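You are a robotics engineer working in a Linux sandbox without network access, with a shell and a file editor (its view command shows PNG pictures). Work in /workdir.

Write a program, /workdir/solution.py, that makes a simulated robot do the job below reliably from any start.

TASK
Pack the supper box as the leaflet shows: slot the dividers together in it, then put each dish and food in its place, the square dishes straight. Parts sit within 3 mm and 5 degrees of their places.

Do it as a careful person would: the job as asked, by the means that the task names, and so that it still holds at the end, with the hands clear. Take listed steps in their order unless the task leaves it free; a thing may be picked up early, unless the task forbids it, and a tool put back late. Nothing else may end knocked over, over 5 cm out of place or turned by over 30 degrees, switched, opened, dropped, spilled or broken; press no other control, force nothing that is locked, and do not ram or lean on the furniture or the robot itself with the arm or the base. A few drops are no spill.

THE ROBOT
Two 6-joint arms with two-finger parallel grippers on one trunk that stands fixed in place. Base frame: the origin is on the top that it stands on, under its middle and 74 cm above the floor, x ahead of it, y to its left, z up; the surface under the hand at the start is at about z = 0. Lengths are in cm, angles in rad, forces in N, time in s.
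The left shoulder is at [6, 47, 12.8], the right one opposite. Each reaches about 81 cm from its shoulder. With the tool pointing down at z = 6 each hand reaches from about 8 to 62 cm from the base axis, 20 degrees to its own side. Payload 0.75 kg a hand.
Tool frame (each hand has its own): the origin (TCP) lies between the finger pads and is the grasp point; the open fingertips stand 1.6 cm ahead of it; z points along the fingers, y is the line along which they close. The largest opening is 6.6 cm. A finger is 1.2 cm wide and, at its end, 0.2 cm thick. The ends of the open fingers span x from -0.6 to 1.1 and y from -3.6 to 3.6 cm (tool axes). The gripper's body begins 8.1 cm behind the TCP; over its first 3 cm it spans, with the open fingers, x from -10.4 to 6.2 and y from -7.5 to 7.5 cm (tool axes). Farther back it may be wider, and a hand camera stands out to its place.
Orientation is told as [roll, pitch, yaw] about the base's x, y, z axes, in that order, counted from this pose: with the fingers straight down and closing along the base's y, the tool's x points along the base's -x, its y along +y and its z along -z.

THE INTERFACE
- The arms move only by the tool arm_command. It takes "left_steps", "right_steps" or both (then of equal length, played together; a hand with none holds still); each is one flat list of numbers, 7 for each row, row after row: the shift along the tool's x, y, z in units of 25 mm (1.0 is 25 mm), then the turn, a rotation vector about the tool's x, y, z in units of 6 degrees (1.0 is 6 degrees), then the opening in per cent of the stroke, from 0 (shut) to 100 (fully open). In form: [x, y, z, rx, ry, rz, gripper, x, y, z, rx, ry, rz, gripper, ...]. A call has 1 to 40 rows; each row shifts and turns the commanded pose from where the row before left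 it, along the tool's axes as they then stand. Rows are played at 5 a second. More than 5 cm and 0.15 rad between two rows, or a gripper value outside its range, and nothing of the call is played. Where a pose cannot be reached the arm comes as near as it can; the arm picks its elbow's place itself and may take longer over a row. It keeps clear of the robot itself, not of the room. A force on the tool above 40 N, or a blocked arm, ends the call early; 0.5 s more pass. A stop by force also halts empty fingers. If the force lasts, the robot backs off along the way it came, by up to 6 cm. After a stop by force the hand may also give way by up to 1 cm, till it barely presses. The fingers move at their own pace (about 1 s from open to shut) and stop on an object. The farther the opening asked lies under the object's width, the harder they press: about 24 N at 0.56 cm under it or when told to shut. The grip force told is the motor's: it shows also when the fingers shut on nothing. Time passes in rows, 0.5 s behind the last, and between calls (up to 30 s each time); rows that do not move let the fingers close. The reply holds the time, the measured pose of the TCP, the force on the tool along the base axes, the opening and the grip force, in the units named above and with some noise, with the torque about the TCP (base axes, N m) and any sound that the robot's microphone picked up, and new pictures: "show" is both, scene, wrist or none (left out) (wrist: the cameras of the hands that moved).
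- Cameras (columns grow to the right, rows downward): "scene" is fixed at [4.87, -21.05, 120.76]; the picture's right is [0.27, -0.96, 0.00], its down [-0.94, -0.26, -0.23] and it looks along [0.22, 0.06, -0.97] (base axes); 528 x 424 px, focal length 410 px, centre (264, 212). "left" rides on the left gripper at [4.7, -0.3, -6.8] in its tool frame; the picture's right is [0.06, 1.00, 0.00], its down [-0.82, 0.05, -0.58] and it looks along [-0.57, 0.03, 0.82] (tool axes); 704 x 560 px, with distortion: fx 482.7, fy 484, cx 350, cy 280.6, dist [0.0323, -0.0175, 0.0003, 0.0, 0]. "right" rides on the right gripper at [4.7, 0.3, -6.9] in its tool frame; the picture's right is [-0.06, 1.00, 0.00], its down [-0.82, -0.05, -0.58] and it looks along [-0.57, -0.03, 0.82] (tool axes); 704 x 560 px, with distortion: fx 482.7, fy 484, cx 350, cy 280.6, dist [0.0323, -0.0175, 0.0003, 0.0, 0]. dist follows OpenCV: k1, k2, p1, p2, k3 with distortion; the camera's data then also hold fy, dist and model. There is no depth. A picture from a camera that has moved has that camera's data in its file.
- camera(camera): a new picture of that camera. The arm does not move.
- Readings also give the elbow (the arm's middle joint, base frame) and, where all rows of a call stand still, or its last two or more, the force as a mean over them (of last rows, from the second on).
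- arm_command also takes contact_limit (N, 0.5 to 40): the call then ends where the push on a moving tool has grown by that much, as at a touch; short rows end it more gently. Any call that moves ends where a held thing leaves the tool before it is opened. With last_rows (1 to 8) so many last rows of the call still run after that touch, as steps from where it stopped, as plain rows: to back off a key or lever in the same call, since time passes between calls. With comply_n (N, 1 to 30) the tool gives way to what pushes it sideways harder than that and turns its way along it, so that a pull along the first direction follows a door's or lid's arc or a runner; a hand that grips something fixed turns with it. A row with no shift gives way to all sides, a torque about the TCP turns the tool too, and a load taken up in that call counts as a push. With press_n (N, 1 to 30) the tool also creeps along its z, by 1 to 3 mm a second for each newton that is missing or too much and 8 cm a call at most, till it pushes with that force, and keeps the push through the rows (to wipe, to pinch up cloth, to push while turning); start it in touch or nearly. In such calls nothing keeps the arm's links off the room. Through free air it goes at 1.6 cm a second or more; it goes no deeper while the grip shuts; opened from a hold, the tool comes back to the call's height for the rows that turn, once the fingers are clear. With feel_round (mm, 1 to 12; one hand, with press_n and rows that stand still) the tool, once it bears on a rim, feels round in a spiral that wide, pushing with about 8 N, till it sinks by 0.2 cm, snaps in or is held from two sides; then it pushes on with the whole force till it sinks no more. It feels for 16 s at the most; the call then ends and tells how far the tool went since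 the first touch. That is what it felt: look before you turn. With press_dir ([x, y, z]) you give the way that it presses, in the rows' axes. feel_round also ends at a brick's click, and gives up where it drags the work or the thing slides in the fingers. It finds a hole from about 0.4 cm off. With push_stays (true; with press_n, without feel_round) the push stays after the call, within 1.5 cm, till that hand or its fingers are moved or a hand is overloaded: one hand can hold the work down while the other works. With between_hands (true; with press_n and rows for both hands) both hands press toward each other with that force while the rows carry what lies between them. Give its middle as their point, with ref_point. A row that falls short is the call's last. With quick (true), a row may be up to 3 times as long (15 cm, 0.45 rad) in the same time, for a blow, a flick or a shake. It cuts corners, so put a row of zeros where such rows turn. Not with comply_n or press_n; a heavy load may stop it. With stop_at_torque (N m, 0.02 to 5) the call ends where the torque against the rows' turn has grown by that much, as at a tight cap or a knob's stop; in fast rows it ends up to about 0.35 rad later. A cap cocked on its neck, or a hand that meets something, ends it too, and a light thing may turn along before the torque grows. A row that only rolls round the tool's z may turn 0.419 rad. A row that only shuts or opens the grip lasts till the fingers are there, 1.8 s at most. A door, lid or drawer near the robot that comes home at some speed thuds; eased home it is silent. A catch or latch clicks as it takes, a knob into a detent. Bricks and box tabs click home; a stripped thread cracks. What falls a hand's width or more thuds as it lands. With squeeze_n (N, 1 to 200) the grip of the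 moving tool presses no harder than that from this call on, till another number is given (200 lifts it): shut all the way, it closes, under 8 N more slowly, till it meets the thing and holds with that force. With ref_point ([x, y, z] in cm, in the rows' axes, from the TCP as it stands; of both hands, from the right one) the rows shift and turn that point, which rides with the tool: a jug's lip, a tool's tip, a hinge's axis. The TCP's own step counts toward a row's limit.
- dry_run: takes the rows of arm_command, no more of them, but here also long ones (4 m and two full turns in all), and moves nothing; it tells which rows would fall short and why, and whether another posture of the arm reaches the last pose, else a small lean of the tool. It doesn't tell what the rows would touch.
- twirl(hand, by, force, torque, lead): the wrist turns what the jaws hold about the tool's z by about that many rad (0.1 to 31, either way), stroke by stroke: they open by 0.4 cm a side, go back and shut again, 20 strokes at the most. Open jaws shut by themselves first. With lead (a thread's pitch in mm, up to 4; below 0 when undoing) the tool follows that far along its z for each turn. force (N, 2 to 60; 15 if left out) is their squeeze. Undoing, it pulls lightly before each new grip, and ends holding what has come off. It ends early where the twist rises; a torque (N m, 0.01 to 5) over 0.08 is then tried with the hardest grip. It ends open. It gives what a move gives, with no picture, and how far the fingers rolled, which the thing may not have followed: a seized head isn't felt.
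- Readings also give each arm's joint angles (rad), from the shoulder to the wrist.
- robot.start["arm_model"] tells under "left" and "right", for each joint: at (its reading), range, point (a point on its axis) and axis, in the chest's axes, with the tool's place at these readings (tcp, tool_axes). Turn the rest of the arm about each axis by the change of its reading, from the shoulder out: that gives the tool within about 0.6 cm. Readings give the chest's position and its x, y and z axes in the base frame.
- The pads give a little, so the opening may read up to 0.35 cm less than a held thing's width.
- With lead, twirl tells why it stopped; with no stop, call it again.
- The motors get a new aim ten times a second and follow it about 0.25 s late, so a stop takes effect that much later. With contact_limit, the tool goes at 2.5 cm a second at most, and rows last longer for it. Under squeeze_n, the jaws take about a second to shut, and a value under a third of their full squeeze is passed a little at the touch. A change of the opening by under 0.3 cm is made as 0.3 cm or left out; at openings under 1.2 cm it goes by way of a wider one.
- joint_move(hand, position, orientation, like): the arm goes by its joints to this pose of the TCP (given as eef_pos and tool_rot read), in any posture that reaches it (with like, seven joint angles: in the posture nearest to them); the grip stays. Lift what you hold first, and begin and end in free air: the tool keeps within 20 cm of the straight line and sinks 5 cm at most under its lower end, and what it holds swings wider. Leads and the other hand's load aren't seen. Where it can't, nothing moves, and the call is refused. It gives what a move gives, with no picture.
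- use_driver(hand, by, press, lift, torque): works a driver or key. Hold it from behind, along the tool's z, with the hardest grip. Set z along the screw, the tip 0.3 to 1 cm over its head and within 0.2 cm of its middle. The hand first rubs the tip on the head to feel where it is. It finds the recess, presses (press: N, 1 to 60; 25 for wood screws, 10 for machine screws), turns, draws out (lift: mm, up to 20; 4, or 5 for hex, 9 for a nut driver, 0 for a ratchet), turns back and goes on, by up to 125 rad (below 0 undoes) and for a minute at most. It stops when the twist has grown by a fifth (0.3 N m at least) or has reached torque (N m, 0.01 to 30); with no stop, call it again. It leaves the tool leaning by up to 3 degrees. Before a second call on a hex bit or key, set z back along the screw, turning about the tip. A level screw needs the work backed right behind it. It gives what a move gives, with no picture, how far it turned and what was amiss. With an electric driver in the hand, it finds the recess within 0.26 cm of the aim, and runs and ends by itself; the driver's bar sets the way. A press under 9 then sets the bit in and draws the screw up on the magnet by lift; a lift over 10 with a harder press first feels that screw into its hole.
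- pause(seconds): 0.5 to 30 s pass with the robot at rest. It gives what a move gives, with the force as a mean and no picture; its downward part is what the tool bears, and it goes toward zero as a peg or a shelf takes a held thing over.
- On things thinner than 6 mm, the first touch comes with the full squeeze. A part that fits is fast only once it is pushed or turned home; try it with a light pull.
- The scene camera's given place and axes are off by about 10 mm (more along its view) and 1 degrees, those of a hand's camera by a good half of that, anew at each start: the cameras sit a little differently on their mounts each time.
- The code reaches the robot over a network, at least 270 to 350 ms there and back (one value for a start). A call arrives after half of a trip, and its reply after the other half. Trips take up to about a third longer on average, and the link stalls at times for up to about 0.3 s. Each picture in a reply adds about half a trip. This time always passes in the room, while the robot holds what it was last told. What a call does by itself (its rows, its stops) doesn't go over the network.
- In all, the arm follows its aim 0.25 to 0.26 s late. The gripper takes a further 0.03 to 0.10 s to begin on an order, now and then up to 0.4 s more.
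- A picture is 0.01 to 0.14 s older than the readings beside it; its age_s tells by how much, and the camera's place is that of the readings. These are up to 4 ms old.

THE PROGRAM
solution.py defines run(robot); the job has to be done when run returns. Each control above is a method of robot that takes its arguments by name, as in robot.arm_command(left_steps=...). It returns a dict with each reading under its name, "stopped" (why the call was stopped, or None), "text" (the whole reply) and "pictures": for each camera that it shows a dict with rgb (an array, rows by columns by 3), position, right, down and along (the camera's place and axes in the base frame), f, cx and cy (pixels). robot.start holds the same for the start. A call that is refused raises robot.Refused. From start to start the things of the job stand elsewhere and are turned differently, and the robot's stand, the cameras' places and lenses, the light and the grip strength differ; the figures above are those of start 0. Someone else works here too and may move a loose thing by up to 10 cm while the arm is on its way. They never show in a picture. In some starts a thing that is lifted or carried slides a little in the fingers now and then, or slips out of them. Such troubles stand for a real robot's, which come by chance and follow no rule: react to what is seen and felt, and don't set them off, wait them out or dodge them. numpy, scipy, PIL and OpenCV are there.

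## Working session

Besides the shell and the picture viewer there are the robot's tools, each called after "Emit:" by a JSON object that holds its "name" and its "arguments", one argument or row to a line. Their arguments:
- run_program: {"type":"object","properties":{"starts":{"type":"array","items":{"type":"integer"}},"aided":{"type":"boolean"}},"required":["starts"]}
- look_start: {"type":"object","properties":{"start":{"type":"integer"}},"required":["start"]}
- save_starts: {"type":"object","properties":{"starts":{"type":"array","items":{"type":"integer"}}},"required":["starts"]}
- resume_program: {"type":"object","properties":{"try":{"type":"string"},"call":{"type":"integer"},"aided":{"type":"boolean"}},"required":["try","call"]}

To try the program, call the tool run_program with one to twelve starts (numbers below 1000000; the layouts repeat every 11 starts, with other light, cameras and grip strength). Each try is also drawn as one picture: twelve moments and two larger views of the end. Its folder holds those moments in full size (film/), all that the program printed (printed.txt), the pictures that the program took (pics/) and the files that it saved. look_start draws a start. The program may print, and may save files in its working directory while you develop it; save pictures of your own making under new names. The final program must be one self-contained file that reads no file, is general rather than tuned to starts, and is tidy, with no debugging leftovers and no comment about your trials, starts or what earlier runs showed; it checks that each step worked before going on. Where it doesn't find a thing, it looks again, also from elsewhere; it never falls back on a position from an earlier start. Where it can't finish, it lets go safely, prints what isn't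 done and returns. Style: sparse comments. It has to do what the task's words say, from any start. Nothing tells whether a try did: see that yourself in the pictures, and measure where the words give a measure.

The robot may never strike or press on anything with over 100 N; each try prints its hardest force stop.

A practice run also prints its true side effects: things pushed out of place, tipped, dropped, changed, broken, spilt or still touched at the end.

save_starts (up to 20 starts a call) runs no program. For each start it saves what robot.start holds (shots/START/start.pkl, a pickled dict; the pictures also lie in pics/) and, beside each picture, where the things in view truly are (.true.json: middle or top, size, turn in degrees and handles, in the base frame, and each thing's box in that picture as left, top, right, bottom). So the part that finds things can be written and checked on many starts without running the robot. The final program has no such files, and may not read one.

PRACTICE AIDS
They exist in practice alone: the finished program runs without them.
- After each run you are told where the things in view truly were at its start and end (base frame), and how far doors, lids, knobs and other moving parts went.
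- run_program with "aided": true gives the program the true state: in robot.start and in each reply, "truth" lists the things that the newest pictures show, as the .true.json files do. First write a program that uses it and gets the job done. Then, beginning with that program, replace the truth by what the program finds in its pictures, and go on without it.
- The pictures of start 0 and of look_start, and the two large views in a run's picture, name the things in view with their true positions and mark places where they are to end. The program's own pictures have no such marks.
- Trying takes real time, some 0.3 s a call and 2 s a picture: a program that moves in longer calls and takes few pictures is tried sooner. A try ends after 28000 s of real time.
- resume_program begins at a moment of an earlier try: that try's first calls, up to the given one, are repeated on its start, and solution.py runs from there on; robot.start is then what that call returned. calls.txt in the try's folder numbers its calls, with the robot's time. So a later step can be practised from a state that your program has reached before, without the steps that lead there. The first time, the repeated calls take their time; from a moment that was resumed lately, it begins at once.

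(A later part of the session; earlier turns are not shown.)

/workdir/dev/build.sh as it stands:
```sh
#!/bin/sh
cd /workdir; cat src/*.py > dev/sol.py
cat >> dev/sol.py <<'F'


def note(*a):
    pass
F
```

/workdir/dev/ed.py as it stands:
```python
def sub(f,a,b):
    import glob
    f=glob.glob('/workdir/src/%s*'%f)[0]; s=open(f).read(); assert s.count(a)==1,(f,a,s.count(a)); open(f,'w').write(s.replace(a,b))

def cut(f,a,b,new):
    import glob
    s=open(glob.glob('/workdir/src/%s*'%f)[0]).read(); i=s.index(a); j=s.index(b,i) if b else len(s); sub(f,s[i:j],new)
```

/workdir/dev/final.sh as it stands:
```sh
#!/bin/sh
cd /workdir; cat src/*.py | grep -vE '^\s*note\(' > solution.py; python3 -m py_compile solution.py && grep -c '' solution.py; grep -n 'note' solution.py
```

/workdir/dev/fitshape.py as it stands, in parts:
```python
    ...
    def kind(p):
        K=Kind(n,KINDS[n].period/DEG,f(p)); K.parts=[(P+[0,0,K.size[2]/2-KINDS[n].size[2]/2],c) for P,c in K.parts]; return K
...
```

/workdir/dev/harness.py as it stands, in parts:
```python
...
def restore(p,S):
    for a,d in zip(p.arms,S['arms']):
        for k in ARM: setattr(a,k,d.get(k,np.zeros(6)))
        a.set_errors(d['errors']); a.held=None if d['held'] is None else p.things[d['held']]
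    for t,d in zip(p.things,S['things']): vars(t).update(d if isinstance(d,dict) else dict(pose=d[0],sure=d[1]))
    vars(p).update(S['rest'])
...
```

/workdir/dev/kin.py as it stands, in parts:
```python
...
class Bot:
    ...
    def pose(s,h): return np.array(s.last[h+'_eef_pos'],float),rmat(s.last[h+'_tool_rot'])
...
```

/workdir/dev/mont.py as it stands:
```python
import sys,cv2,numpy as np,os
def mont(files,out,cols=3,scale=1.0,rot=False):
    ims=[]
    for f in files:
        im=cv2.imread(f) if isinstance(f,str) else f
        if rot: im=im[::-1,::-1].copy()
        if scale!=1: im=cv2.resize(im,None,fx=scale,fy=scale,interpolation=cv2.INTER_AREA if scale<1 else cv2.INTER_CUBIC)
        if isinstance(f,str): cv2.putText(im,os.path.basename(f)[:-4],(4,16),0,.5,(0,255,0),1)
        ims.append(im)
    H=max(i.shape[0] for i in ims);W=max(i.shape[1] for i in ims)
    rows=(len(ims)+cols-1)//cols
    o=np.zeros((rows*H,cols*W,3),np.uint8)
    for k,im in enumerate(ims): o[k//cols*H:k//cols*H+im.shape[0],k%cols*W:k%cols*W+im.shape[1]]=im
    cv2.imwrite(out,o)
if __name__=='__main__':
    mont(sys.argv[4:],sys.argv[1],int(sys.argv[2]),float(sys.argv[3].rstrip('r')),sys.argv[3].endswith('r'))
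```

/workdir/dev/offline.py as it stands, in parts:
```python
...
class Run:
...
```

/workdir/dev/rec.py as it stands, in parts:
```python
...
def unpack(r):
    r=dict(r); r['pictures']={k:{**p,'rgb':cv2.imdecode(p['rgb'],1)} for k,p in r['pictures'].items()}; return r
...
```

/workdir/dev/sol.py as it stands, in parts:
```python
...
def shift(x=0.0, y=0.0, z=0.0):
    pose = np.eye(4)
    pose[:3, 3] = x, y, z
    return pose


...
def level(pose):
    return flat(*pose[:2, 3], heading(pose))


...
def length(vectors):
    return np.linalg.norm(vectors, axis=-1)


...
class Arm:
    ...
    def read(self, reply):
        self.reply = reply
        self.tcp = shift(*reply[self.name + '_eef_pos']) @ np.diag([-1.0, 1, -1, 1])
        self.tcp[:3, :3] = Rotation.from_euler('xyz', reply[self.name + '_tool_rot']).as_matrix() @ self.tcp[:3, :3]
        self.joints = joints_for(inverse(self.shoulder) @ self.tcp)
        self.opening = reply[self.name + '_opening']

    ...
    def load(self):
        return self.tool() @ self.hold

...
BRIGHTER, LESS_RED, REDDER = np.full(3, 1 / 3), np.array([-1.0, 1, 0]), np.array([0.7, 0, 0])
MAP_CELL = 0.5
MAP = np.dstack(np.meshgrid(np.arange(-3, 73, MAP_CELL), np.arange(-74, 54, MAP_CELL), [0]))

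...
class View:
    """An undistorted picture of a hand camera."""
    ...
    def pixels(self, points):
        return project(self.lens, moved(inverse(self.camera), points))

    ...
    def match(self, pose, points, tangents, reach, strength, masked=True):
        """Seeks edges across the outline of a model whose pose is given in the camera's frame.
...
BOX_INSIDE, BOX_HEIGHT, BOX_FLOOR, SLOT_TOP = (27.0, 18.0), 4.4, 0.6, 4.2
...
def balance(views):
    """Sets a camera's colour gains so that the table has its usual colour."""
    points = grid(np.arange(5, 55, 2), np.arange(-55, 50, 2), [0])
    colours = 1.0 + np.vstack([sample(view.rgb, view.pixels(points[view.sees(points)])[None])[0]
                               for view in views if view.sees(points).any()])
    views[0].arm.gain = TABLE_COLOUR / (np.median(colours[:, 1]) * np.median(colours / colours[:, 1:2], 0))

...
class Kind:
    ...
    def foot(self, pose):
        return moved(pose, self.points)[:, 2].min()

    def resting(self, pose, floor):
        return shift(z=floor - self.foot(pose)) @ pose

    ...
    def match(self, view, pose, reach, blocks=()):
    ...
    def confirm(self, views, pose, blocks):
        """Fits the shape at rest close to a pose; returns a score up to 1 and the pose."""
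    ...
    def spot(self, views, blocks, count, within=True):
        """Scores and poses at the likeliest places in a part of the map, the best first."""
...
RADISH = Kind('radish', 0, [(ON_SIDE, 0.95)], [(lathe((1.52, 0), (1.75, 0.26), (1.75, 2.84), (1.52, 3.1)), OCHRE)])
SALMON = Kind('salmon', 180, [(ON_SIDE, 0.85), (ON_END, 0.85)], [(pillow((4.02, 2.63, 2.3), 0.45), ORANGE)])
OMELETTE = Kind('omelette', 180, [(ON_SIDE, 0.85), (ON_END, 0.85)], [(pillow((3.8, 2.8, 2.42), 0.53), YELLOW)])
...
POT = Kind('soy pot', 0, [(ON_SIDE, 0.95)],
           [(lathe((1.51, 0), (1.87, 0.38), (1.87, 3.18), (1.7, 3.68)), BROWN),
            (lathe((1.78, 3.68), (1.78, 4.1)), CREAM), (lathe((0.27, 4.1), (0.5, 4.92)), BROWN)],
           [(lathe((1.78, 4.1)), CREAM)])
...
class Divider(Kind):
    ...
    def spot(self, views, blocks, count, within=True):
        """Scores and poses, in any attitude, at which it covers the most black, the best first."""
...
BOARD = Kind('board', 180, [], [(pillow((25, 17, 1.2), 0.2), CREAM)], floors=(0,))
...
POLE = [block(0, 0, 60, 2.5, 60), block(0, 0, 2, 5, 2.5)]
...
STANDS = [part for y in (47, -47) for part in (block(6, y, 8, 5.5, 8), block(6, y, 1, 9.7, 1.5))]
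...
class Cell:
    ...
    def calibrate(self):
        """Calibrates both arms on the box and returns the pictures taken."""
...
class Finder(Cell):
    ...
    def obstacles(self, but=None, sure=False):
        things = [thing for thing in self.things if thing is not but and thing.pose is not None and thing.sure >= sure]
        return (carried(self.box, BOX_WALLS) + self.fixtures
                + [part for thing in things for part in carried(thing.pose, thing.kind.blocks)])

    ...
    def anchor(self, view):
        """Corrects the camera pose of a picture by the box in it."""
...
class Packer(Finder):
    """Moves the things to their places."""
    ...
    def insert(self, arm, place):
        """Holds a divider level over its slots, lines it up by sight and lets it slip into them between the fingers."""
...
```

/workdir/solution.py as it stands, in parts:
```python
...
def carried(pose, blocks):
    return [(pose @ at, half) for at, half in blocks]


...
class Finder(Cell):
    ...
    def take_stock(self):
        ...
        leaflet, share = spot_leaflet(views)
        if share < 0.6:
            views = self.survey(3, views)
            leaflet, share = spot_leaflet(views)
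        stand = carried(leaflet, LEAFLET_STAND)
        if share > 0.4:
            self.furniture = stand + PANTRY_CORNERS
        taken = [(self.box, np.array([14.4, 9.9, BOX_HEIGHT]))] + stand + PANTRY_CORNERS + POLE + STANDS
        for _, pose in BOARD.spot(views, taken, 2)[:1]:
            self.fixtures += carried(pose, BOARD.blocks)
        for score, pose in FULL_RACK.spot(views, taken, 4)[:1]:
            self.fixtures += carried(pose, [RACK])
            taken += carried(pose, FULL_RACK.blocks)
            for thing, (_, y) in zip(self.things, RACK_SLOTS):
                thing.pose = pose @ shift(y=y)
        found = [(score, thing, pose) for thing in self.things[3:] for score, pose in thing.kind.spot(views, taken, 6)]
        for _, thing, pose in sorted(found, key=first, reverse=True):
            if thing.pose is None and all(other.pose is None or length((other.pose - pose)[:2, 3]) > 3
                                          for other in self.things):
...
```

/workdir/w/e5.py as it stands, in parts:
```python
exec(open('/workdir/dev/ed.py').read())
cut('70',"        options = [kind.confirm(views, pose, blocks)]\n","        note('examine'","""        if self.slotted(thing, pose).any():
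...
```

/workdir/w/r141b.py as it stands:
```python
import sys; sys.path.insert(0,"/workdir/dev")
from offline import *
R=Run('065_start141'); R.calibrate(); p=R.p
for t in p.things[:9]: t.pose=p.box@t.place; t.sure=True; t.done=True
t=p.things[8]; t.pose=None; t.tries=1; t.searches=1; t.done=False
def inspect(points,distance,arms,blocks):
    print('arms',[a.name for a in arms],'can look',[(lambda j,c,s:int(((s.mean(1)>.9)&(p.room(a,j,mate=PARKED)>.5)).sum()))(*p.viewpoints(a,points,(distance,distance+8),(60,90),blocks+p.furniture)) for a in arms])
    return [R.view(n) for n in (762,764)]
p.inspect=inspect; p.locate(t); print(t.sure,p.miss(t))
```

```bash
cd /workdir; sh dev/build.sh >/dev/null 2>&1; cat > w/newtint.py <<'EOF'
import functools, cv2, numpy as np, sol
def make(mode):
    @functools.lru_cache(60)
    def tint(view, colour):
        smooth = cv2.GaussianBlur(view.rgb * np.float32(view.arm.gain), (0, 0), 1.2)
        burnt = smooth[..., 0] > 249 * view.arm.gain[0]
        def rate(smooth):
            hue, saturation, value = cv2.split(cv2.cvtColor(smooth, cv2.COLOR_RGB2HSV))
            fit, channels = 1, ((hue + 60) % 360 - 60, saturation, value, saturation * value)
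            for channel, (low, high), soft in zip(channels, colour, (3, 0.08, 0.2, 0.12)):
                fit = fit * np.clip(0.5 + np.minimum(channel - low, high - channel) / soft, 0, 1)
            return fit
        if mode==0: return rate(smooth)
        if mode==1:
            s=smooth.copy(); m=burnt&(s[...,2]<0.74*s[...,1]); s[...,0]=np.where(m,np.maximum(s[...,0],s[...,1]/0.76),s[...,0]); return rate(s)
        if mode==2:
            s=smooth.copy(); s[...,0]=np.where(burnt,np.maximum(s[...,0],s[...,1]/0.76),s[...,0]); return np.maximum(rate(s),rate(smooth))
        if mode==3:
            s=smooth.copy(); s[...,0]=np.where(burnt,np.maximum(s[...,0],2.15*s[...,1]-1.15*s[...,2]),s[...,0]); return rate(s)
        if mode==4:
            s=smooth.copy(); s[...,0]=np.where(burnt,np.maximum(s[...,0],1.75*s[...,1]-0.75*s[...,2]),s[...,0]); return np.maximum(rate(s),rate(smooth))
    return tint
EOF
cat > w/r141c.py <<'EOF'
import sys; sys.path.insert(0,"/workdir/dev"); sys.path.insert(0,"/workdir/w")
from offline import *
import newtint
R=Run('065_start141'); R.calibrate(); p=R.p
print([a.gain*255 for a in p.arms])
for t in p.things[:9]: t.pose=p.box@t.place; t.sure=True; t.done=True
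for k,pairs in ((7,[(663,665),(671,673),(684,686),(727,729),(731,733)]),(8,[(762,764),(789,791)])):
    t=p.things[k]; kind=t.kind
    for pair in pairs:
        V=[R.view(n) for n in pair]
        for v in V: p.anchor(v)
        B=p.obstacles(t); out=[]
        for mode in range(5):
            sol.tint=newtint.make(mode); out.append(kind.confirm(V,t.pose,B)[0])
        px=V[0].pixels((t.pose@shift(z=kind.size[2]/2))[None,:3,3])[0].astype(int)
        print(kind.name,pair,V[0].arm.name,np.array(out),'top rgb',np.median(V[0].rgb[px[1]-8:px[1]+8,px[0]-8:px[0]+8],(0,1)))
EOF
cat > w/bright2.py <<'EOF'
"""stock-taking on logged pictures with the camera brightened"""
import sys,glob,pickle; sys.path.insert(0,'/workdir/dev'); sys.path.insert(0,"/workdir/w")
import sol; from sol import *
import harness,newtint; from rec import load,unpack
np.set_printoptions(precision=2,suppress=True,linewidth=220)
import re
for d in sorted(glob.glob('/workdir/runs/060_*'))[int(sys.argv[1]):4:2]:
    L=load(d+'/rec.pkl'); r=type('R',(),{})(); r.start=pickle.load(open(d+'/start.pkl','rb'))
    c0=min(int(f.split('/')[-1][:-4]) for f in glob.glob(d+'/ck/*.pkl'))
    for level_r in (0,240,255):
        p=Packer(r); harness.restore(p,pickle.load(open(d+'/ck/%d.pkl'%c0,'rb')))
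        def view(k):
            rep=unpack(L[k][2]); arm=p.arms['right' in rep['pictures']]; arm.read(rep); f=level_r*g0[arm.name] if level_r else 1
            return View(arm,np.uint8(np.clip(rep['pictures'][arm.name]['rgb']*f,0,255)))
        g0={a.name:a.gain[0] for a in p.arms}; P=[k for k in range(1,c0+1) if L[k][2]['pictures']]
        V=[view(k) for k in P[:26]]
        for a in p.arms: balance([v for v in V if v.arm is a])
        for mode in (0,1,3,4):
            sol.tint=newtint.make(mode)
            out=[]
            for l in open(d+'/log.txt'):
                m=re.match(r'(\d+) \S+ \S+ examine ([a-z ]+) (\S+) <',l)
                if not m or int(m.group(1))>c0: continue
                t=[t for t in p.things if t.kind.name==m.group(2)][0]
                W=[view(k) for k in [k for k in P if k<=int(m.group(1))][-2:]]
                out.append('%s %.2f'%(t.kind.name[:5],t.kind.confirm(W,t.pose,p.obstacles(t))[0]))
            print(d[-3:],level_r,'m',mode,'clip %.2f'%np.mean([(v.rgb[:250,:,0]>252).mean() for v in V]),*out,flush=True)
EOF
nproc; (timeout 280 python3 w/r141c.py > w/o1.txt 2>&1 &  timeout 280 python3 w/bright2.py 0 > w/o2.txt 2>&1 & timeout 280 python3 w/bright2.py 1 > w/o3.txt 2>&1 & wait); cat w/o1.txt w/o2.txt w/o3.txt
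```

```text
2
box [38.06  2.36] 3.435916852577519 misfit 0.7287165854091716 leaflet [68.38  0.71] 0.8151351351351351
left [-0.07  0.29  0.32  1.09 -0.01  1.52] [-0.14  0.31  0.17] [-0.02 -0.19 -0.02] [ 0.13  0.07 -1.05] [-0.41 -0.04 -0.73]
right [-0.84  0.1   0.17  5.2  -0.67  4.38] [ 0.14 -0.31  0.2 ] [-0.05 -0.42 -0.21] [-0.39  0.    0.85] [-0.22  0.03 -0.18]
[array([1.15, 1.23, 1.22]), array([1.69, 1.65, 1.53])]
salmon (663, 665) left [0.23 0.23 0.23 0.23 0.23] top rgb [254. 188. 109.]
salmon (671, 673) left [0.63 0.63 0.63 0.63 0.63] top rgb [255. 214. 125.]
salmon (684, 686) left [0.17 0.17 0.18 0.17 0.17] top rgb [255. 199. 115.]
salmon (727, 729) left [0.39 0.39 0.41 0.39 0.39] top rgb [254.5 182.  104. ]
salmon (731, 733) left [0.39 0.39 0.39 0.39 0.39] top rgb [254. 177. 101.]
radish (762, 764) left [0.49 0.95 0.95 0.45 0.94] top rgb [255. 251. 152.]
radish (789, 791) left [0.28 0.97 0.97 0.26 0.97] top rgb [255. 244. 148.]
118 0 m 0 clip 0.00 green 0.75 white 0.92 blue  0.89 omele 0.98 salmo 0.99 radis 0.93 bean  0.96 soy p 0.83 rice  0.83
118 0 m 1 clip 0.00 green 0.75 white 0.92 blue  0.89 omele 0.98 salmo 0.99 radis 0.93 bean  0.96 soy p 0.83 rice  0.83
118 0 m 3 clip 0.00 green 0.75 white 0.92 blue  0.89 omele 0.98 salmo 0.99 radis 0.93 bean  0.96 soy p 0.83 rice  0.83
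118 0 m 4 clip 0.00 green 0.75 white 0.92 blue  0.89 omele 0.98 salmo 0.99 radis 0.93 bean  0.96 soy p 0.83 rice  0.83
118 240 m 0 clip 0.50 green 0.74 white 0.87 blue  0.90 omele 0.73 salmo 0.48 radis 0.12 bean  0.72 soy p 0.79 rice  0.82
118 240 m 1 clip 0.50 green 0.74 white 0.86 blue  0.90 omele 0.70 salmo 0.48 radis 0.48 bean  0.72 soy p 0.55 rice  0.82
118 240 m 3 clip 0.50 green 0.74 white 0.90 blue  0.90 omele 0.02 salmo 0.48 radis 0.06 bean  0.72 soy p 0.51 rice  0.84
118 240 m 4 clip 0.50 green 0.74 white 0.87 blue  0.90 omele 0.73 salmo 0.48 radis 0.51 bean  0.72 soy p 0.86 rice  0.82
118 255 m 0 clip 0.57 green 0.75 white 0.84 blue  0.90 omele 0.69 salmo 0.17 radis 0.05 bean  0.90 soy p 0.80 rice  0.81
118 255 m 1 clip 0.57 green 0.75 white 0.84 blue  0.90 omele 0.62 salmo 0.17 radis 0.36 bean  0.90 soy p 0.59 rice  0.81
118 255 m 3 clip 0.57 green 0.75 white 0.78 blue  0.90 omele 0.01 salmo 0.17 radis 0.02 bean  0.90 soy p 0.45 rice  0.82
118 255 m 4 clip 0.57 green 0.75 white 0.84 blue  0.90 omele 0.69 salmo 0.17 radis 0.41 bean  0.90 soy p 0.85 rice  0.81
120 0 m 0 clip 0.03 green 0.78 white 0.86 blue  0.81 omele 0.89 salmo 1.00 radis 0.95 bean  0.94 soy p 0.69 rice  0.92
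120 0 m 1 clip 0.03 green 0.78 white 0.86 blue  0.81 omele 0.89 salmo 1.00 radis 0.95 bean  0.94 soy p 0.69 rice  0.92
120 0 m 3 clip 0.03 green 0.78 white 0.86 blue  0.81 omele 0.89 salmo 1.00 radis 0.95 bean  0.94 soy p 0.62 rice  0.92
120 0 m 4 clip 0.03 green 0.78 white 0.86 blue  0.81 omele 0.89 salmo 1.00 radis 0.95 bean  0.94 soy p 0.68 rice  0.92
120 240 m 0 clip 0.44 green 0.80 white 0.86 blue  0.82 omele 0.60 salmo 0.15 radis 0.55 bean  0.61 soy p 0.37 rice  0.91
120 240 m 1 clip 0.44 green 0.80 white 0.86 blue  0.82 omele 0.96 salmo 0.15 radis 0.93 bean  0.61 soy p 0.26 rice  0.91
120 240 m 3 clip 0.44 green 0.80 white 0.86 blue  0.82 omele 0.06 salmo 0.15 radis 0.09 bean  0.61 soy p 0.26 rice  0.95
120 240 m 4 clip 0.44 green 0.80 white 0.86 blue  0.82 omele 0.60 salmo 0.15 radis 0.96 bean  0.61 soy p 0.53 rice  0.91
120 255 m 0 clip 0.51 green 0.82 white 0.81 blue  0.83 omele 0.97 salmo 0.07 radis 0.35 bean  0.56 soy p 0.50 rice  0.91
120 255 m 1 clip 0.51 green 0.82 white 0.81 blue  0.83 omele 0.94 salmo 0.07 radis 0.90 bean  0.56 soy p 0.41 rice  0.91
120 255 m 3 clip 0.51 green 0.82 white 0.81 blue  0.83 omele 0.01 salmo 0.07 radis 0.02 bean  0.56 soy p 0.31 rice  0.92
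120 255 m 4 clip 0.51 green 0.82 white 0.81 blue  0.83 omele 0.97 salmo 0.07 radis 0.90 bean  0.56 soy p 0.60 rice  0.91
119 0 m 0 clip 0.01 green 0.83 white 0.93 blue  0.80 omele 0.99 salmo 0.99 radis 0.94 bean  0.94 soy p 0.82 rice  0.85
119 0 m 1 clip 0.01 green 0.83 white 0.93 blue  0.80 omele 0.99 salmo 0.99 radis 0.94 bean  0.94 soy p 0.82 rice  0.85
119 0 m 3 clip 0.01 green 0.83 white 0.93 blue  0.80 omele 0.99 salmo 0.99 radis 0.94 bean  0.94 soy p 0.82 rice  0.85
119 0 m 4 clip 0.01 green 0.83 white 0.93 blue  0.80 omele 0.99 salmo 0.99 radis 0.94 bean  0.94 soy p 0.82 rice  0.85
119 240 m 0 clip 0.44 green 0.82 white 0.93 blue  0.80 omele 0.37 salmo 0.56 radis 0.19 bean  0.66 soy p 0.52 rice  0.84
119 240 m 1 clip 0.44 green 0.82 white 0.93 blue  0.80 omele 0.99 salmo 0.56 radis 0.68 bean  0.66 soy p 0.35 rice  0.84
119 240 m 3 clip 0.44 green 0.82 white 0.93 blue  0.80 omele 0.01 salmo 0.56 radis 0.04 bean  0.66 soy p 0.34 rice  0.85
119 240 m 4 clip 0.44 green 0.82 white 0.93 blue  0.80 omele 0.37 salmo 0.56 radis 0.90 bean  0.66 soy p 0.83 rice  0.84
119 255 m 0 clip 0.52 green 0.83 white 0.94 blue  0.79 omele 0.34 salmo 0.27 radis 0.16 bean  0.59 soy p 0.47 rice  0.85
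119 255 m 1 clip 0.52 green 0.83 white 0.94 blue  0.79 omele 0.98 salmo 0.27 radis 0.65 bean  0.59 soy p 0.35 rice  0.85
119 255 m 3 clip 0.52 green 0.83 white 0.94 blue  0.79 omele 0.01 salmo 0.27 radis 0.01 bean  0.59 soy p 0.32 rice  0.85
119 255 m 4 clip 0.52 green 0.83 white 0.94 blue  0.79 omele 0.34 salmo 0.27 radis 0.85 bean  0.59 soy p 0.79 rice  0.85
121 0 m 0 clip 0.02 green 0.69 white 0.82 blue  0.88 omele 0.99 salmo 0.94 radis 0.87 bean  0.96 soy p 0.72 rice  0.84
121 0 m 1 clip 0.02 green 0.69 white 0.82 blue  0.88 omele 0.99 salmo 0.94 radis 0.87 bean  0.96 soy p 0.72 rice  0.84
121 0 m 3 clip 0.02 green 0.69 white 0.82 blue  0.88 omele 0.99 salmo 0.94 radis 0.87 bean  0.96 soy p 0.72 rice  0.84
121 0 m 4 clip 0.02 green 0.69 white 0.82 blue  0.88 omele 0.99 salmo 0.94 radis 0.87 bean  0.96 soy p 0.72 rice  0.84
121 240 m 0 clip 0.45 green 0.70 white 0.88 blue  0.94 omele 0.38 salmo 0.26 radis 0.33 bean  0.65 soy p 0.35 rice  0.81
121 240 m 1 clip 0.45 green 0.70 white 0.88 blue  0.94 omele 0.97 salmo 0.26 radis 0.90 bean  0.65 soy p 0.31 rice  0.81
121 240 m 3 clip 0.45 green 0.69 white 0.88 blue  0.94 omele 0.10 salmo 0.26 radis 0.22 bean  0.65 soy p 0.31 rice  0.85
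121 240 m 4 clip 0.45 green 0.70 white 0.88 blue  0.94 omele 0.38 salmo 0.26 radis 0.89 bean  0.65 soy p 0.55 rice  0.81
121 255 m 0 clip 0.53 green 0.75 white 0.78 blue  0.94 omele 0.31 salmo 0.25 radis 0.11 bean  0.50 soy p 0.39 rice  0.81
121 255 m 1 clip 0.53 green 0.75 white 0.78 blue  0.94 omele 0.88 salmo 0.25 radis 0.75 bean  0.50 soy p 0.33 rice  0.81
121 255 m 3 clip 0.53 green 0.75 white 0.79 blue  0.94 omele 0.04 salmo 0.25 radis 0.04 bean  0.50 soy p 0.33 rice  0.83
121 255 m 4 clip 0.53 green 0.75 white 0.78 blue  0.94 omele 0.31 salmo 0.25 radis 0.85 bean  0.50 soy p 0.64 rice  0.81
```

```bash
cd /workdir; python3 - <<'EOF'
s=open('w/newtint.py').read()
s=s.replace("    return tint\n","""        if mode>=5:
            cap={5:1.5,6:1.7,7:2.0}[mode]
            low,high=colour[0]
            if not 0<low<40: return rate(smooth)
            s=smooth.copy(); r,g,b=np.moveaxis(smooth,2,0); s[...,0]=np.where(burnt,np.clip(b+(g-b)*60/(high-4),r,cap),r); return np.maximum(rate(s),rate(smooth))
    return tint
""")
open('w/newtint.py','w').write(s)
EOF
sed -i 's/for mode in range(5)/for mode in (0,4,5,6,7)/' w/r141c.py; sed -i 's/for mode in (0,1,3,4)/for mode in (0,5,6,7)/; s/(0,240,255)/(0,220,240)/' w/bright2.py
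(timeout 280 python3 w/r141c.py > w/o1.txt 2>&1 &  timeout 280 python3 w/bright2.py 0 > w/o2.txt 2>&1 & timeout 280 python3 w/bright2.py 1 > w/o3.txt 2>&1 & wait); cat w/o1.txt w/o2.txt w/o3.txt | cut -c1-22,54-200; cat w/o1.txt | tail -7
```

```text
box [38.06  2.36] 3.4354091716 leaflet [68.38  0.71] 0.8151351351351351
left [-0.07  0.29  0.331  0.17] [-0.02 -0.19 -0.02] [ 0.13  0.07 -1.05] [-0.41 -0.04 -0.73]
right [-0.84  0.1   0..31  0.2 ] [-0.05 -0.42 -0.21] [-0.39  0.    0.85] [-0.22  0.03 -0.18]
[array([1.15, 1.23, 1.]
salmon (663, 665) left rgb [254. 188. 109.]
salmon (671, 673) left rgb [255. 214. 125.]
salmon (684, 686) left rgb [255. 199. 115.]
salmon (727, 729) left rgb [254.5 182.  104. ]
salmon (731, 733) left rgb [254. 177. 101.]
radish (762, 764) left rgb [255. 251. 152.]
radish (789, 791) left rgb [255. 244. 148.]
118 0 m 0 clip 0.00 gromele 0.98 salmo 0.99 radis 0.93 bean  0.96 soy p 0.83 rice  0.83
118 0 m 5 clip 0.00 gromele 0.98 salmo 0.99 radis 0.93 bean  0.96 soy p 0.83 rice  0.83
118 0 m 6 clip 0.00 gromele 0.98 salmo 0.99 radis 0.93 bean  0.96 soy p 0.83 rice  0.83
118 0 m 7 clip 0.00 gromele 0.98 salmo 0.99 radis 0.93 bean  0.96 soy p 0.83 rice  0.83
118 220 m 0 clip 0.38 1 omele 0.73 salmo 0.70 radis 0.79 bean  0.76 soy p 0.84 rice  0.82
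118 220 m 5 clip 0.38 1 omele 0.93 salmo 0.95 radis 0.92 bean  0.76 soy p 0.85 rice  0.82
118 220 m 6 clip 0.38 1 omele 0.93 salmo 0.95 radis 0.92 bean  0.76 soy p 0.85 rice  0.82
118 220 m 7 clip 0.38 1 omele 0.93 salmo 0.95 radis 0.92 bean  0.76 soy p 0.85 rice  0.82
118 240 m 0 clip 0.50 0 omele 0.73 salmo 0.48 radis 0.12 bean  0.72 soy p 0.79 rice  0.82
118 240 m 5 clip 0.50 0 omele 0.74 salmo 0.95 radis 0.52 bean  0.72 soy p 0.86 rice  0.82
118 240 m 6 clip 0.50 0 omele 0.74 salmo 0.95 radis 0.52 bean  0.72 soy p 0.86 rice  0.82
118 240 m 7 clip 0.50 0 omele 0.74 salmo 0.95 radis 0.52 bean  0.72 soy p 0.86 rice  0.82
120 0 m 0 clip 0.03 gromele 0.89 salmo 1.00 radis 0.95 bean  0.94 soy p 0.69 rice  0.92
120 0 m 5 clip 0.03 gromele 0.89 salmo 1.00 radis 0.95 bean  0.94 soy p 0.69 rice  0.92
120 0 m 6 clip 0.03 gromele 0.89 salmo 1.00 radis 0.95 bean  0.94 soy p 0.69 rice  0.92
120 0 m 7 clip 0.03 gromele 0.89 salmo 1.00 radis 0.95 bean  0.94 soy p 0.69 rice  0.92
120 220 m 0 clip 0.32 1 omele 0.62 salmo 0.26 radis 0.95 bean  0.66 soy p 0.29 rice  0.91
120 220 m 5 clip 0.32 1 omele 0.93 salmo 0.97 radis 0.94 bean  0.66 soy p 0.62 rice  0.91
120 220 m 6 clip 0.32 1 omele 0.93 salmo 0.97 radis 0.94 bean  0.66 soy p 0.62 rice  0.91
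120 220 m 7 clip 0.32 1 omele 0.93 salmo 0.97 radis 0.94 bean  0.66 soy p 0.62 rice  0.91
120 240 m 0 clip 0.44 2 omele 0.60 salmo 0.15 radis 0.55 bean  0.61 soy p 0.37 rice  0.91
120 240 m 5 clip 0.44 2 omele 0.94 salmo 0.92 radis 0.95 bean  0.61 soy p 0.58 rice  0.91
120 240 m 6 clip 0.44 2 omele 0.94 salmo 0.93 radis 0.95 bean  0.61 soy p 0.58 rice  0.91
120 240 m 7 clip 0.44 2 omele 0.94 salmo 0.93 radis 0.95 bean  0.61 soy p 0.58 rice  0.91
119 0 m 0 clip 0.01 gromele 0.99 salmo 0.99 radis 0.94 bean  0.94 soy p 0.82 rice  0.85
119 0 m 5 clip 0.01 gromele 0.99 salmo 0.99 radis 0.94 bean  0.94 soy p 0.82 rice  0.85
119 0 m 6 clip 0.01 gromele 0.99 salmo 0.99 radis 0.94 bean  0.94 soy p 0.82 rice  0.85
119 0 m 7 clip 0.01 gromele 0.99 salmo 0.99 radis 0.94 bean  0.94 soy p 0.82 rice  0.85
119 220 m 0 clip 0.31 9 omele 0.48 salmo 0.90 radis 0.52 bean  0.81 soy p 0.75 rice  0.84
119 220 m 5 clip 0.31 9 omele 0.99 salmo 0.91 radis 0.95 bean  0.81 soy p 0.83 rice  0.84
119 220 m 6 clip 0.31 9 omele 0.99 salmo 0.91 radis 0.95 bean  0.81 soy p 0.83 rice  0.84
119 220 m 7 clip 0.31 9 omele 0.99 salmo 0.91 radis 0.95 bean  0.81 soy p 0.83 rice  0.84
119 240 m 0 clip 0.44 0 omele 0.37 salmo 0.56 radis 0.19 bean  0.66 soy p 0.52 rice  0.84
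119 240 m 5 clip 0.44 0 omele 0.99 salmo 0.89 radis 0.86 bean  0.66 soy p 0.81 rice  0.84
119 240 m 6 clip 0.44 0 omele 0.99 salmo 0.89 radis 0.86 bean  0.66 soy p 0.81 rice  0.84
119 240 m 7 clip 0.44 0 omele 0.99 salmo 0.89 radis 0.86 bean  0.66 soy p 0.81 rice  0.84
121 0 m 0 clip 0.02 gromele 0.99 salmo 0.94 radis 0.87 bean  0.96 soy p 0.72 rice  0.84
121 0 m 5 clip 0.02 gromele 0.99 salmo 0.94 radis 0.87 bean  0.96 soy p 0.72 rice  0.84
121 0 m 6 clip 0.02 gromele 0.99 salmo 0.94 radis 0.87 bean  0.96 soy p 0.72 rice  0.84
121 0 m 7 clip 0.02 gromele 0.99 salmo 0.94 radis 0.87 bean  0.96 soy p 0.72 rice  0.84
121 220 m 0 clip 0.34 3 omele 0.54 salmo 0.40 radis 0.67 bean  0.96 soy p 0.37 rice  0.81
121 220 m 5 clip 0.34 3 omele 0.99 salmo 0.76 radis 0.90 bean  0.96 soy p 0.61 rice  0.81
121 220 m 6 clip 0.34 3 omele 0.99 salmo 0.78 radis 0.90 bean  0.96 soy p 0.61 rice  0.81
121 220 m 7 clip 0.34 3 omele 0.99 salmo 0.78 radis 0.90 bean  0.96 soy p 0.61 rice  0.81
121 240 m 0 clip 0.45 4 omele 0.38 salmo 0.26 radis 0.33 bean  0.65 soy p 0.35 rice  0.81
121 240 m 5 clip 0.45 4 omele 0.97 salmo 0.76 radis 0.88 bean  0.65 soy p 0.67 rice  0.81
121 240 m 6 clip 0.45 4 omele 0.97 salmo 0.75 radis 0.88 bean  0.65 soy p 0.67 rice  0.81
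121 240 m 7 clip 0.45 4 omele 0.97 salmo 0.75 radis 0.88 bean  0.65 soy p 0.67 rice  0.81
salmon (663, 665) left [0.23 0.23 0.45 0.47 0.47] top rgb [254. 188. 109.]
salmon (671, 673) left [0.63 0.63 1.   0.97 0.97] top rgb [255. 214. 125.]
salmon (684, 686) left [0.17 0.17 0.42 0.58 0.58] top rgb [255. 199. 115.]
salmon (727, 729) left [0.39 0.39 0.85 0.83 0.83] top rgb [254.5 182.  104. ]
salmon (731, 733) left [0.39 0.39 0.5  0.52 0.52] top rgb [254. 177. 101.]
radish (762, 764) left [0.49 0.94 0.94 0.94 0.94] top rgb [255. 251. 152.]
radish (789, 791) left [0.28 0.97 0.97 0.97 0.97] top rgb [255. 244. 148.]
```

```bash
cd /workdir; cat > w/e1.py <<'EOF'
exec(open('/workdir/dev/ed.py').read())
sub('30','''@functools.lru_cache(60)
def tint(view, colour):
    """How well each pixel fits a range of hue, saturation, value and chroma, from 0 to 1."""
    smooth = cv2.GaussianBlur(view.rgb * np.float32(view.arm.gain), (0, 0), 1.2)
    hue, saturation, value = cv2.split(cv2.cvtColor(smooth, cv2.COLOR_RGB2HSV))
    fit, channels = 1, ((hue + 60) % 360 - 60, saturation, value, saturation * value)
    for channel, (low, high), soft in zip(channels, colour, (3, 0.08, 0.2, 0.12)):
        fit = fit * np.clip(0.5 + np.minimum(channel - low, high - channel) / soft, 0, 1)
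    return fit
''','''def likeness(image, colour):
    """How well each pixel fits a range of hue, saturation, value and chroma, from 0 to 1."""
    hue, saturation, value = cv2.split(cv2.cvtColor(image, cv2.COLOR_RGB2HSV))
    fit, channels = 1, ((hue + 60) % 360 - 60, saturation, value, saturation * value)
    for channel, (low, high), soft in zip(channels, colour, (3, 0.08, 0.2, 0.12)):
        fit = fit * np.clip(0.5 + np.minimum(channel - low, high - channel) / soft, 0, 1)
    return fit


@functools.lru_cache(60)
def tint(view, colour):
    """The likeness of a picture to a colour. Overexposed red may stand for the brighter red that a warm hue needs."""
    smooth = cv2.GaussianBlur(view.rgb * np.float32(view.arm.gain), (0, 0), 1.2)
    fit, (low, high), (red, green, blue) = likeness(smooth, colour), colour[0], cv2.split(smooth)
    if 0 < low < 40:
        needed = np.minimum(blue + (green - blue) * 60 / (high - 4), BRIGHTEST_RED)
        smooth[..., 0] = np.where(red > 249 * view.arm.gain[0], np.maximum(needed, red), red)
        fit = np.maximum(fit, likeness(smooth, colour))
    return fit
''')
sub('30','MAP_CELL = 0.5\n','BRIGHTEST_RED = 1.6\nMAP_CELL = 0.5\n')
EOF
cp dev/sol.py w/sol_old.py; python3 w/e1.py; sh dev/build.sh; cat dev/build.sh; cmp solution.py w/solution_065.py
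cat > w/bright3.py <<'EOF'
"""spotting and cross scores on logged pictures with the camera brightened"""
import sys,glob,pickle; sys.path.insert(0,'/workdir/dev'); sys.path.insert(0,"/workdir/w")
import sol; from sol import *
import harness,newtint; from rec import load,unpack
np.set_printoptions(precision=2,suppress=True,linewidth=220)
import re
new=sol.tint
for d in sorted(glob.glob('/workdir/runs/060_*'))[int(sys.argv[1]):4:2]:
    L=load(d+'/rec.pkl'); r=type('R',(),{})(); r.start=pickle.load(open(d+'/start.pkl','rb'))
    c0=min(int(f.split('/')[-1][:-4]) for f in glob.glob(d+'/ck/*.pkl'))
    for level_r in (190,225):
        p=Packer(r); harness.restore(p,pickle.load(open(d+'/ck/%d.pkl'%c0,'rb')))
        def view(k):
            rep=unpack(L[k][2]); arm=p.arms['right' in rep['pictures']]; arm.read(rep); f=level_r*g0[arm.name] if level_r else 1
            return View(arm,np.uint8(np.clip(rep['pictures'][arm.name]['rgb']*f,0,255)))
        g0={a.name:a.gain[0] for a in p.arms}; P=[k for k in range(1,c0+1) if L[k][2]['pictures']]
        V=[view(k) for k in P[:26]]
        for a in p.arms: balance([v for v in V if v.arm is a])
        for name,fn in (('old',newtint.make(0)),('new',new)):
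            sol.tint=fn
            out=[]
            taken=[(p.box,np.array([14.4,9.9,BOX_HEIGHT]))]+p.furniture+POLE+STANDS
            b=BOARD.spot(V,taken,2)[:1]
            out.append('board %.2f off %.1f'%(b[0][0],length((b[0][1]-p.fixtures[0][0])[:2,3])) if b else 'board none')
            for t in (p.things[k] for k in (6,7,8,10)):
                f=t.kind.spot(V,taken,6)
                good=[s for s,q in f if length((q-t.pose)[:2,3])<1.5]; bad=[s for s,q in f if length((q-t.pose)[:2,3])>=1.5]
                out.append('%s %.2f/%.2f'%(t.kind.name[:5],max(good+[0]),max(bad+[0])))
            cross=[]
            for l in open(d+'/log.txt'):
                m=re.match(r'(\d+) \S+ \S+ examine (omelette|salmon|radish|bean sweet|soy pot) (\S+) <',l)
                if not m or int(m.group(1))>c0: continue
                t=[t for t in p.things if t.kind.name==m.group(2)][0]
                W=[view(k) for k in [k for k in P if k<=int(m.group(1))][-2:]]
                cross+=[(round(float(k.confirm(W,k.resting(level(t.pose),t.kind.foot(t.pose)),[])[0]),2),k.name[:3]+'@'+t.kind.name[:3]) for k in (OMELETTE,SALMON,RADISH,POT) if k is not t.kind]
            print(d[-3:],level_r,name,'clip %.2f'%np.mean([(v.rgb[:250,:,0]>252).mean() for v in V]),*out,sorted(cross)[:-3:-1],flush=True)
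EOF
(timeout 500 python3 w/bright3.py 0 > w/o2.txt 2>&1 & timeout 500 python3 w/bright3.py 1 > w/o3.txt 2>&1 & wait); cat w/o2.txt w/o3.txt
```

```text
#!/bin/sh
cd /workdir; cat src/*.py > dev/sol.py
cat >> dev/sol.py <<'F'


def note(*a):
    pass
F
118 190 old clip 0.18 board 0.81 off 0.1 omele 1.00/0.10 salmo 1.00/0.32 radis 0.82/0.31 soy p 0.59/0.53 [(0.06, 'soy@rad'), (0.03, 'soy@sal')]
118 190 new clip 0.18 board 0.78 off 0.0 omele 1.00/0.10 salmo 1.00/0.30 radis 0.82/0.31 soy p 0.60/0.53 [(0.05, 'soy@rad'), (0.03, 'soy@sal')]
118 225 old clip 0.41 board 0.19 off 59.4 omele 1.00/0.09 salmo 0.98/0.33 radis 0.67/0.32 soy p 0.40/0.52 [(0.05, 'soy@sal'), (0.03, 'soy@ome')]
118 225 new clip 0.41 board 0.66 off 0.0 omele 1.00/0.09 salmo 0.98/0.52 radis 0.76/0.40 soy p 0.64/0.52 [(0.14, 'rad@ome'), (0.06, 'soy@rad')]
120 190 old clip 0.13 board 0.72 off 0.1 omele 0.99/0.10 salmo 0.99/0.00 radis 0.90/0.03 soy p 0.55/0.33 [(0.07, 'soy@rad'), (0.03, 'soy@sal')]
120 190 new clip 0.13 board 0.91 off 0.0 omele 0.99/0.10 salmo 0.99/0.48 radis 0.88/0.39 soy p 0.58/0.33 [(0.06, 'soy@rad'), (0.04, 'soy@ome')]
120 225 old clip 0.36 board 0.33 off 21.0 omele 1.00/0.09 salmo 0.96/0.03 radis 0.00/0.45 soy p 0.39/0.24 [(0.05, 'rad@sal'), (0.05, 'ome@rad')]
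120 225 new clip 0.36 board 0.21 off 79.4 omele 0.99/0.09 salmo 0.99/0.52 radis 0.88/0.57 soy p 0.53/0.22 [(0.13, 'rad@ome'), (0.08, 'soy@rad')]
119 190 old clip 0.10 board 0.56 off 0.0 omele 0.86/0.08 salmo 0.92/0.00 radis 0.71/0.28 soy p 0.86/0.25 [(0.1, 'rad@ome'), (0.06, 'soy@rad')]
119 190 new clip 0.10 board 0.76 off 0.0 omele 0.87/0.08 salmo 0.98/0.30 radis 0.80/0.28 soy p 0.86/0.25 [(0.1, 'rad@ome'), (0.06, 'soy@rad')]
119 225 old clip 0.34 board 0.08 off 59.7 omele 0.86/0.11 salmo 0.99/0.00 radis 0.00/0.57 soy p 0.85/0.28 [(0.07, 'rad@ome'), (0.04, 'soy@sal')]
119 225 new clip 0.34 board 0.58 off 0.0 omele 0.86/0.11 salmo 1.00/0.44 radis 0.79/0.35 soy p 0.88/0.28 [(0.11, 'rad@ome'), (0.09, 'soy@rad')]
121 190 old clip 0.16 board 0.68 off 0.1 omele 0.81/0.11 salmo 0.98/0.00 radis 0.95/0.23 soy p 0.28/0.13 [(0.05, 'soy@sal'), (0.05, 'soy@rad')]
121 190 new clip 0.16 board 0.99 off 0.0 omele 0.91/0.11 salmo 0.96/0.42 radis 0.93/0.26 soy p 0.64/0.22 [(0.08, 'rad@ome'), (0.05, 'soy@rad')]
121 225 old clip 0.37 board 0.12 off 91.8 omele 0.49/0.07 salmo 0.71/0.00 radis 0.00/0.46 soy p 0.00/0.15 [(0.05, 'soy@sal'), (0.05, 'rad@sal')]
121 225 new clip 0.37 board 0.19 off 36.7 omele 0.86/0.07 salmo 0.95/0.54 radis 0.94/0.46 soy p 0.51/0.15 [(0.22, 'rad@ome'), (0.09, 'soy@rad')]
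```

```bash
cd /workdir; cat > w/e2.py <<'EOF'
exec(open('/workdir/dev/ed.py').read())
sub('70','''        for _, pose in BOARD.spot(views, taken, 2)[:1]:
            self.fixtures += carried(pose, BOARD.blocks)
''','''        for score, pose in BOARD.spot(views, taken, 2)[:1]:
            self.fixtures += carried(pose, BOARD.blocks) if score > 0.3 else []
''')
EOF
python3 w/e2.py; sh dev/build.sh; sed -i 's/for mode in (0,4,5,6,7)/for mode in (0,)/; s/sol.tint=newtint.make(mode); //' w/r141c.py; timeout 200 python3 w/r141c.py | tail -7; timeout 200 python3 w/r141b.py | tail -3; sh dev/final.sh; cp solution.py w/solution_066.py; rm -rf w/src_066; cp -r src w/src_066; diff solution.py w/solution_065.py; python3 -m pyflakes solution.py 2>&1 | head
```

```text
salmon (663, 665) left [0.47] top rgb [254. 188. 109.]
salmon (671, 673) left [1.] top rgb [255. 214. 125.]
salmon (684, 686) left [0.53] top rgb [255. 199. 115.]
salmon (727, 729) left [0.85] top rgb [254.5 182.  104. ]
salmon (731, 733) left [0.51] top rgb [254. 177. 101.]
radish (762, 764) left [0.94] top rgb [255. 251. 152.]
radish (789, 791) left [0.97] top rgb [255. 244. 148.]
right [-0.84  0.1   0.17  5.2  -0.67  4.38] [ 0.14 -0.31  0.2 ] [-0.05 -0.42 -0.21] [-0.39  0.    0.85] [-0.22  0.03 -0.18]
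arms ['right', 'left'] can look [242, 567]
True [ 0.18  0.35  0.    0.   -0.02  0.1 ]
1986
1376:        """Calibrates, then notes where everything seems to be."""
428d427
< BRIGHTEST_RED = 1.6
433c432,433
< def likeness(image, colour):
---
> @functools.lru_cache(60)
> def tint(view, colour):
435c435,436
<     hue, saturation, value = cv2.split(cv2.cvtColor(image, cv2.COLOR_RGB2HSV))
---
>     smooth = cv2.GaussianBlur(view.rgb * np.float32(view.arm.gain), (0, 0), 1.2)
>     hue, saturation, value = cv2.split(cv2.cvtColor(smooth, cv2.COLOR_RGB2HSV))
442,453d442
< @functools.lru_cache(60)
< def tint(view, colour):
<     """The likeness of a picture to a colour. Overexposed red may stand for the brighter red that a warm hue needs."""
<     smooth = cv2.GaussianBlur(view.rgb * np.float32(view.arm.gain), (0, 0), 1.2)
<     fit, (low, high), (red, green, blue) = likeness(smooth, colour), colour[0], cv2.split(smooth)
<     if 0 < low < 40:
<         needed = np.minimum(blue + (green - blue) * 60 / (high - 4), BRIGHTEST_RED)
<         smooth[..., 0] = np.where(red > 249 * view.arm.gain[0], np.maximum(needed, red), red)
<         fit = np.maximum(fit, likeness(smooth, colour))
<     return fit
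< 
< 
1275c1264
<         self.tries, self.balks, self.searches, self.bias = 0, 0, 0, np.zeros(3)
---
>         self.tries, self.balks, self.bias = 0, 0, np.zeros(3)
1394,1395c1383,1384
<         for score, pose in BOARD.spot(views, taken, 2)[:1]:
<             self.fixtures += carried(pose, BOARD.blocks) if score > 0.3 else []
---
>         for _, pose in BOARD.spot(views, taken, 2)[:1]:
>             self.fixtures += carried(pose, BOARD.blocks)
1504,1505c1493
<         # After a fruitless search the other camera looks first.
<         arms = self.nearer(pose[:3, 3])[::(-1) ** thing.searches]
---
>         arms = self.nearer(pose[:3, 3])
1533c1521
<         """Where a thing may be: where it was last, seemed to be or was put, else nearby, else anywhere on the table."""
---
>         """Where a thing may be: where it was last or seemed to be, else nearby, else anywhere on the table."""
1538,1539d1525
<         elif thing.tries:
<             yield self.box @ thing.place
1554c1540
<         thing.pose, thing.searches = None, thing.searches + 1
---
>         thing.pose = None
python3.13: No module named pyflakes
```

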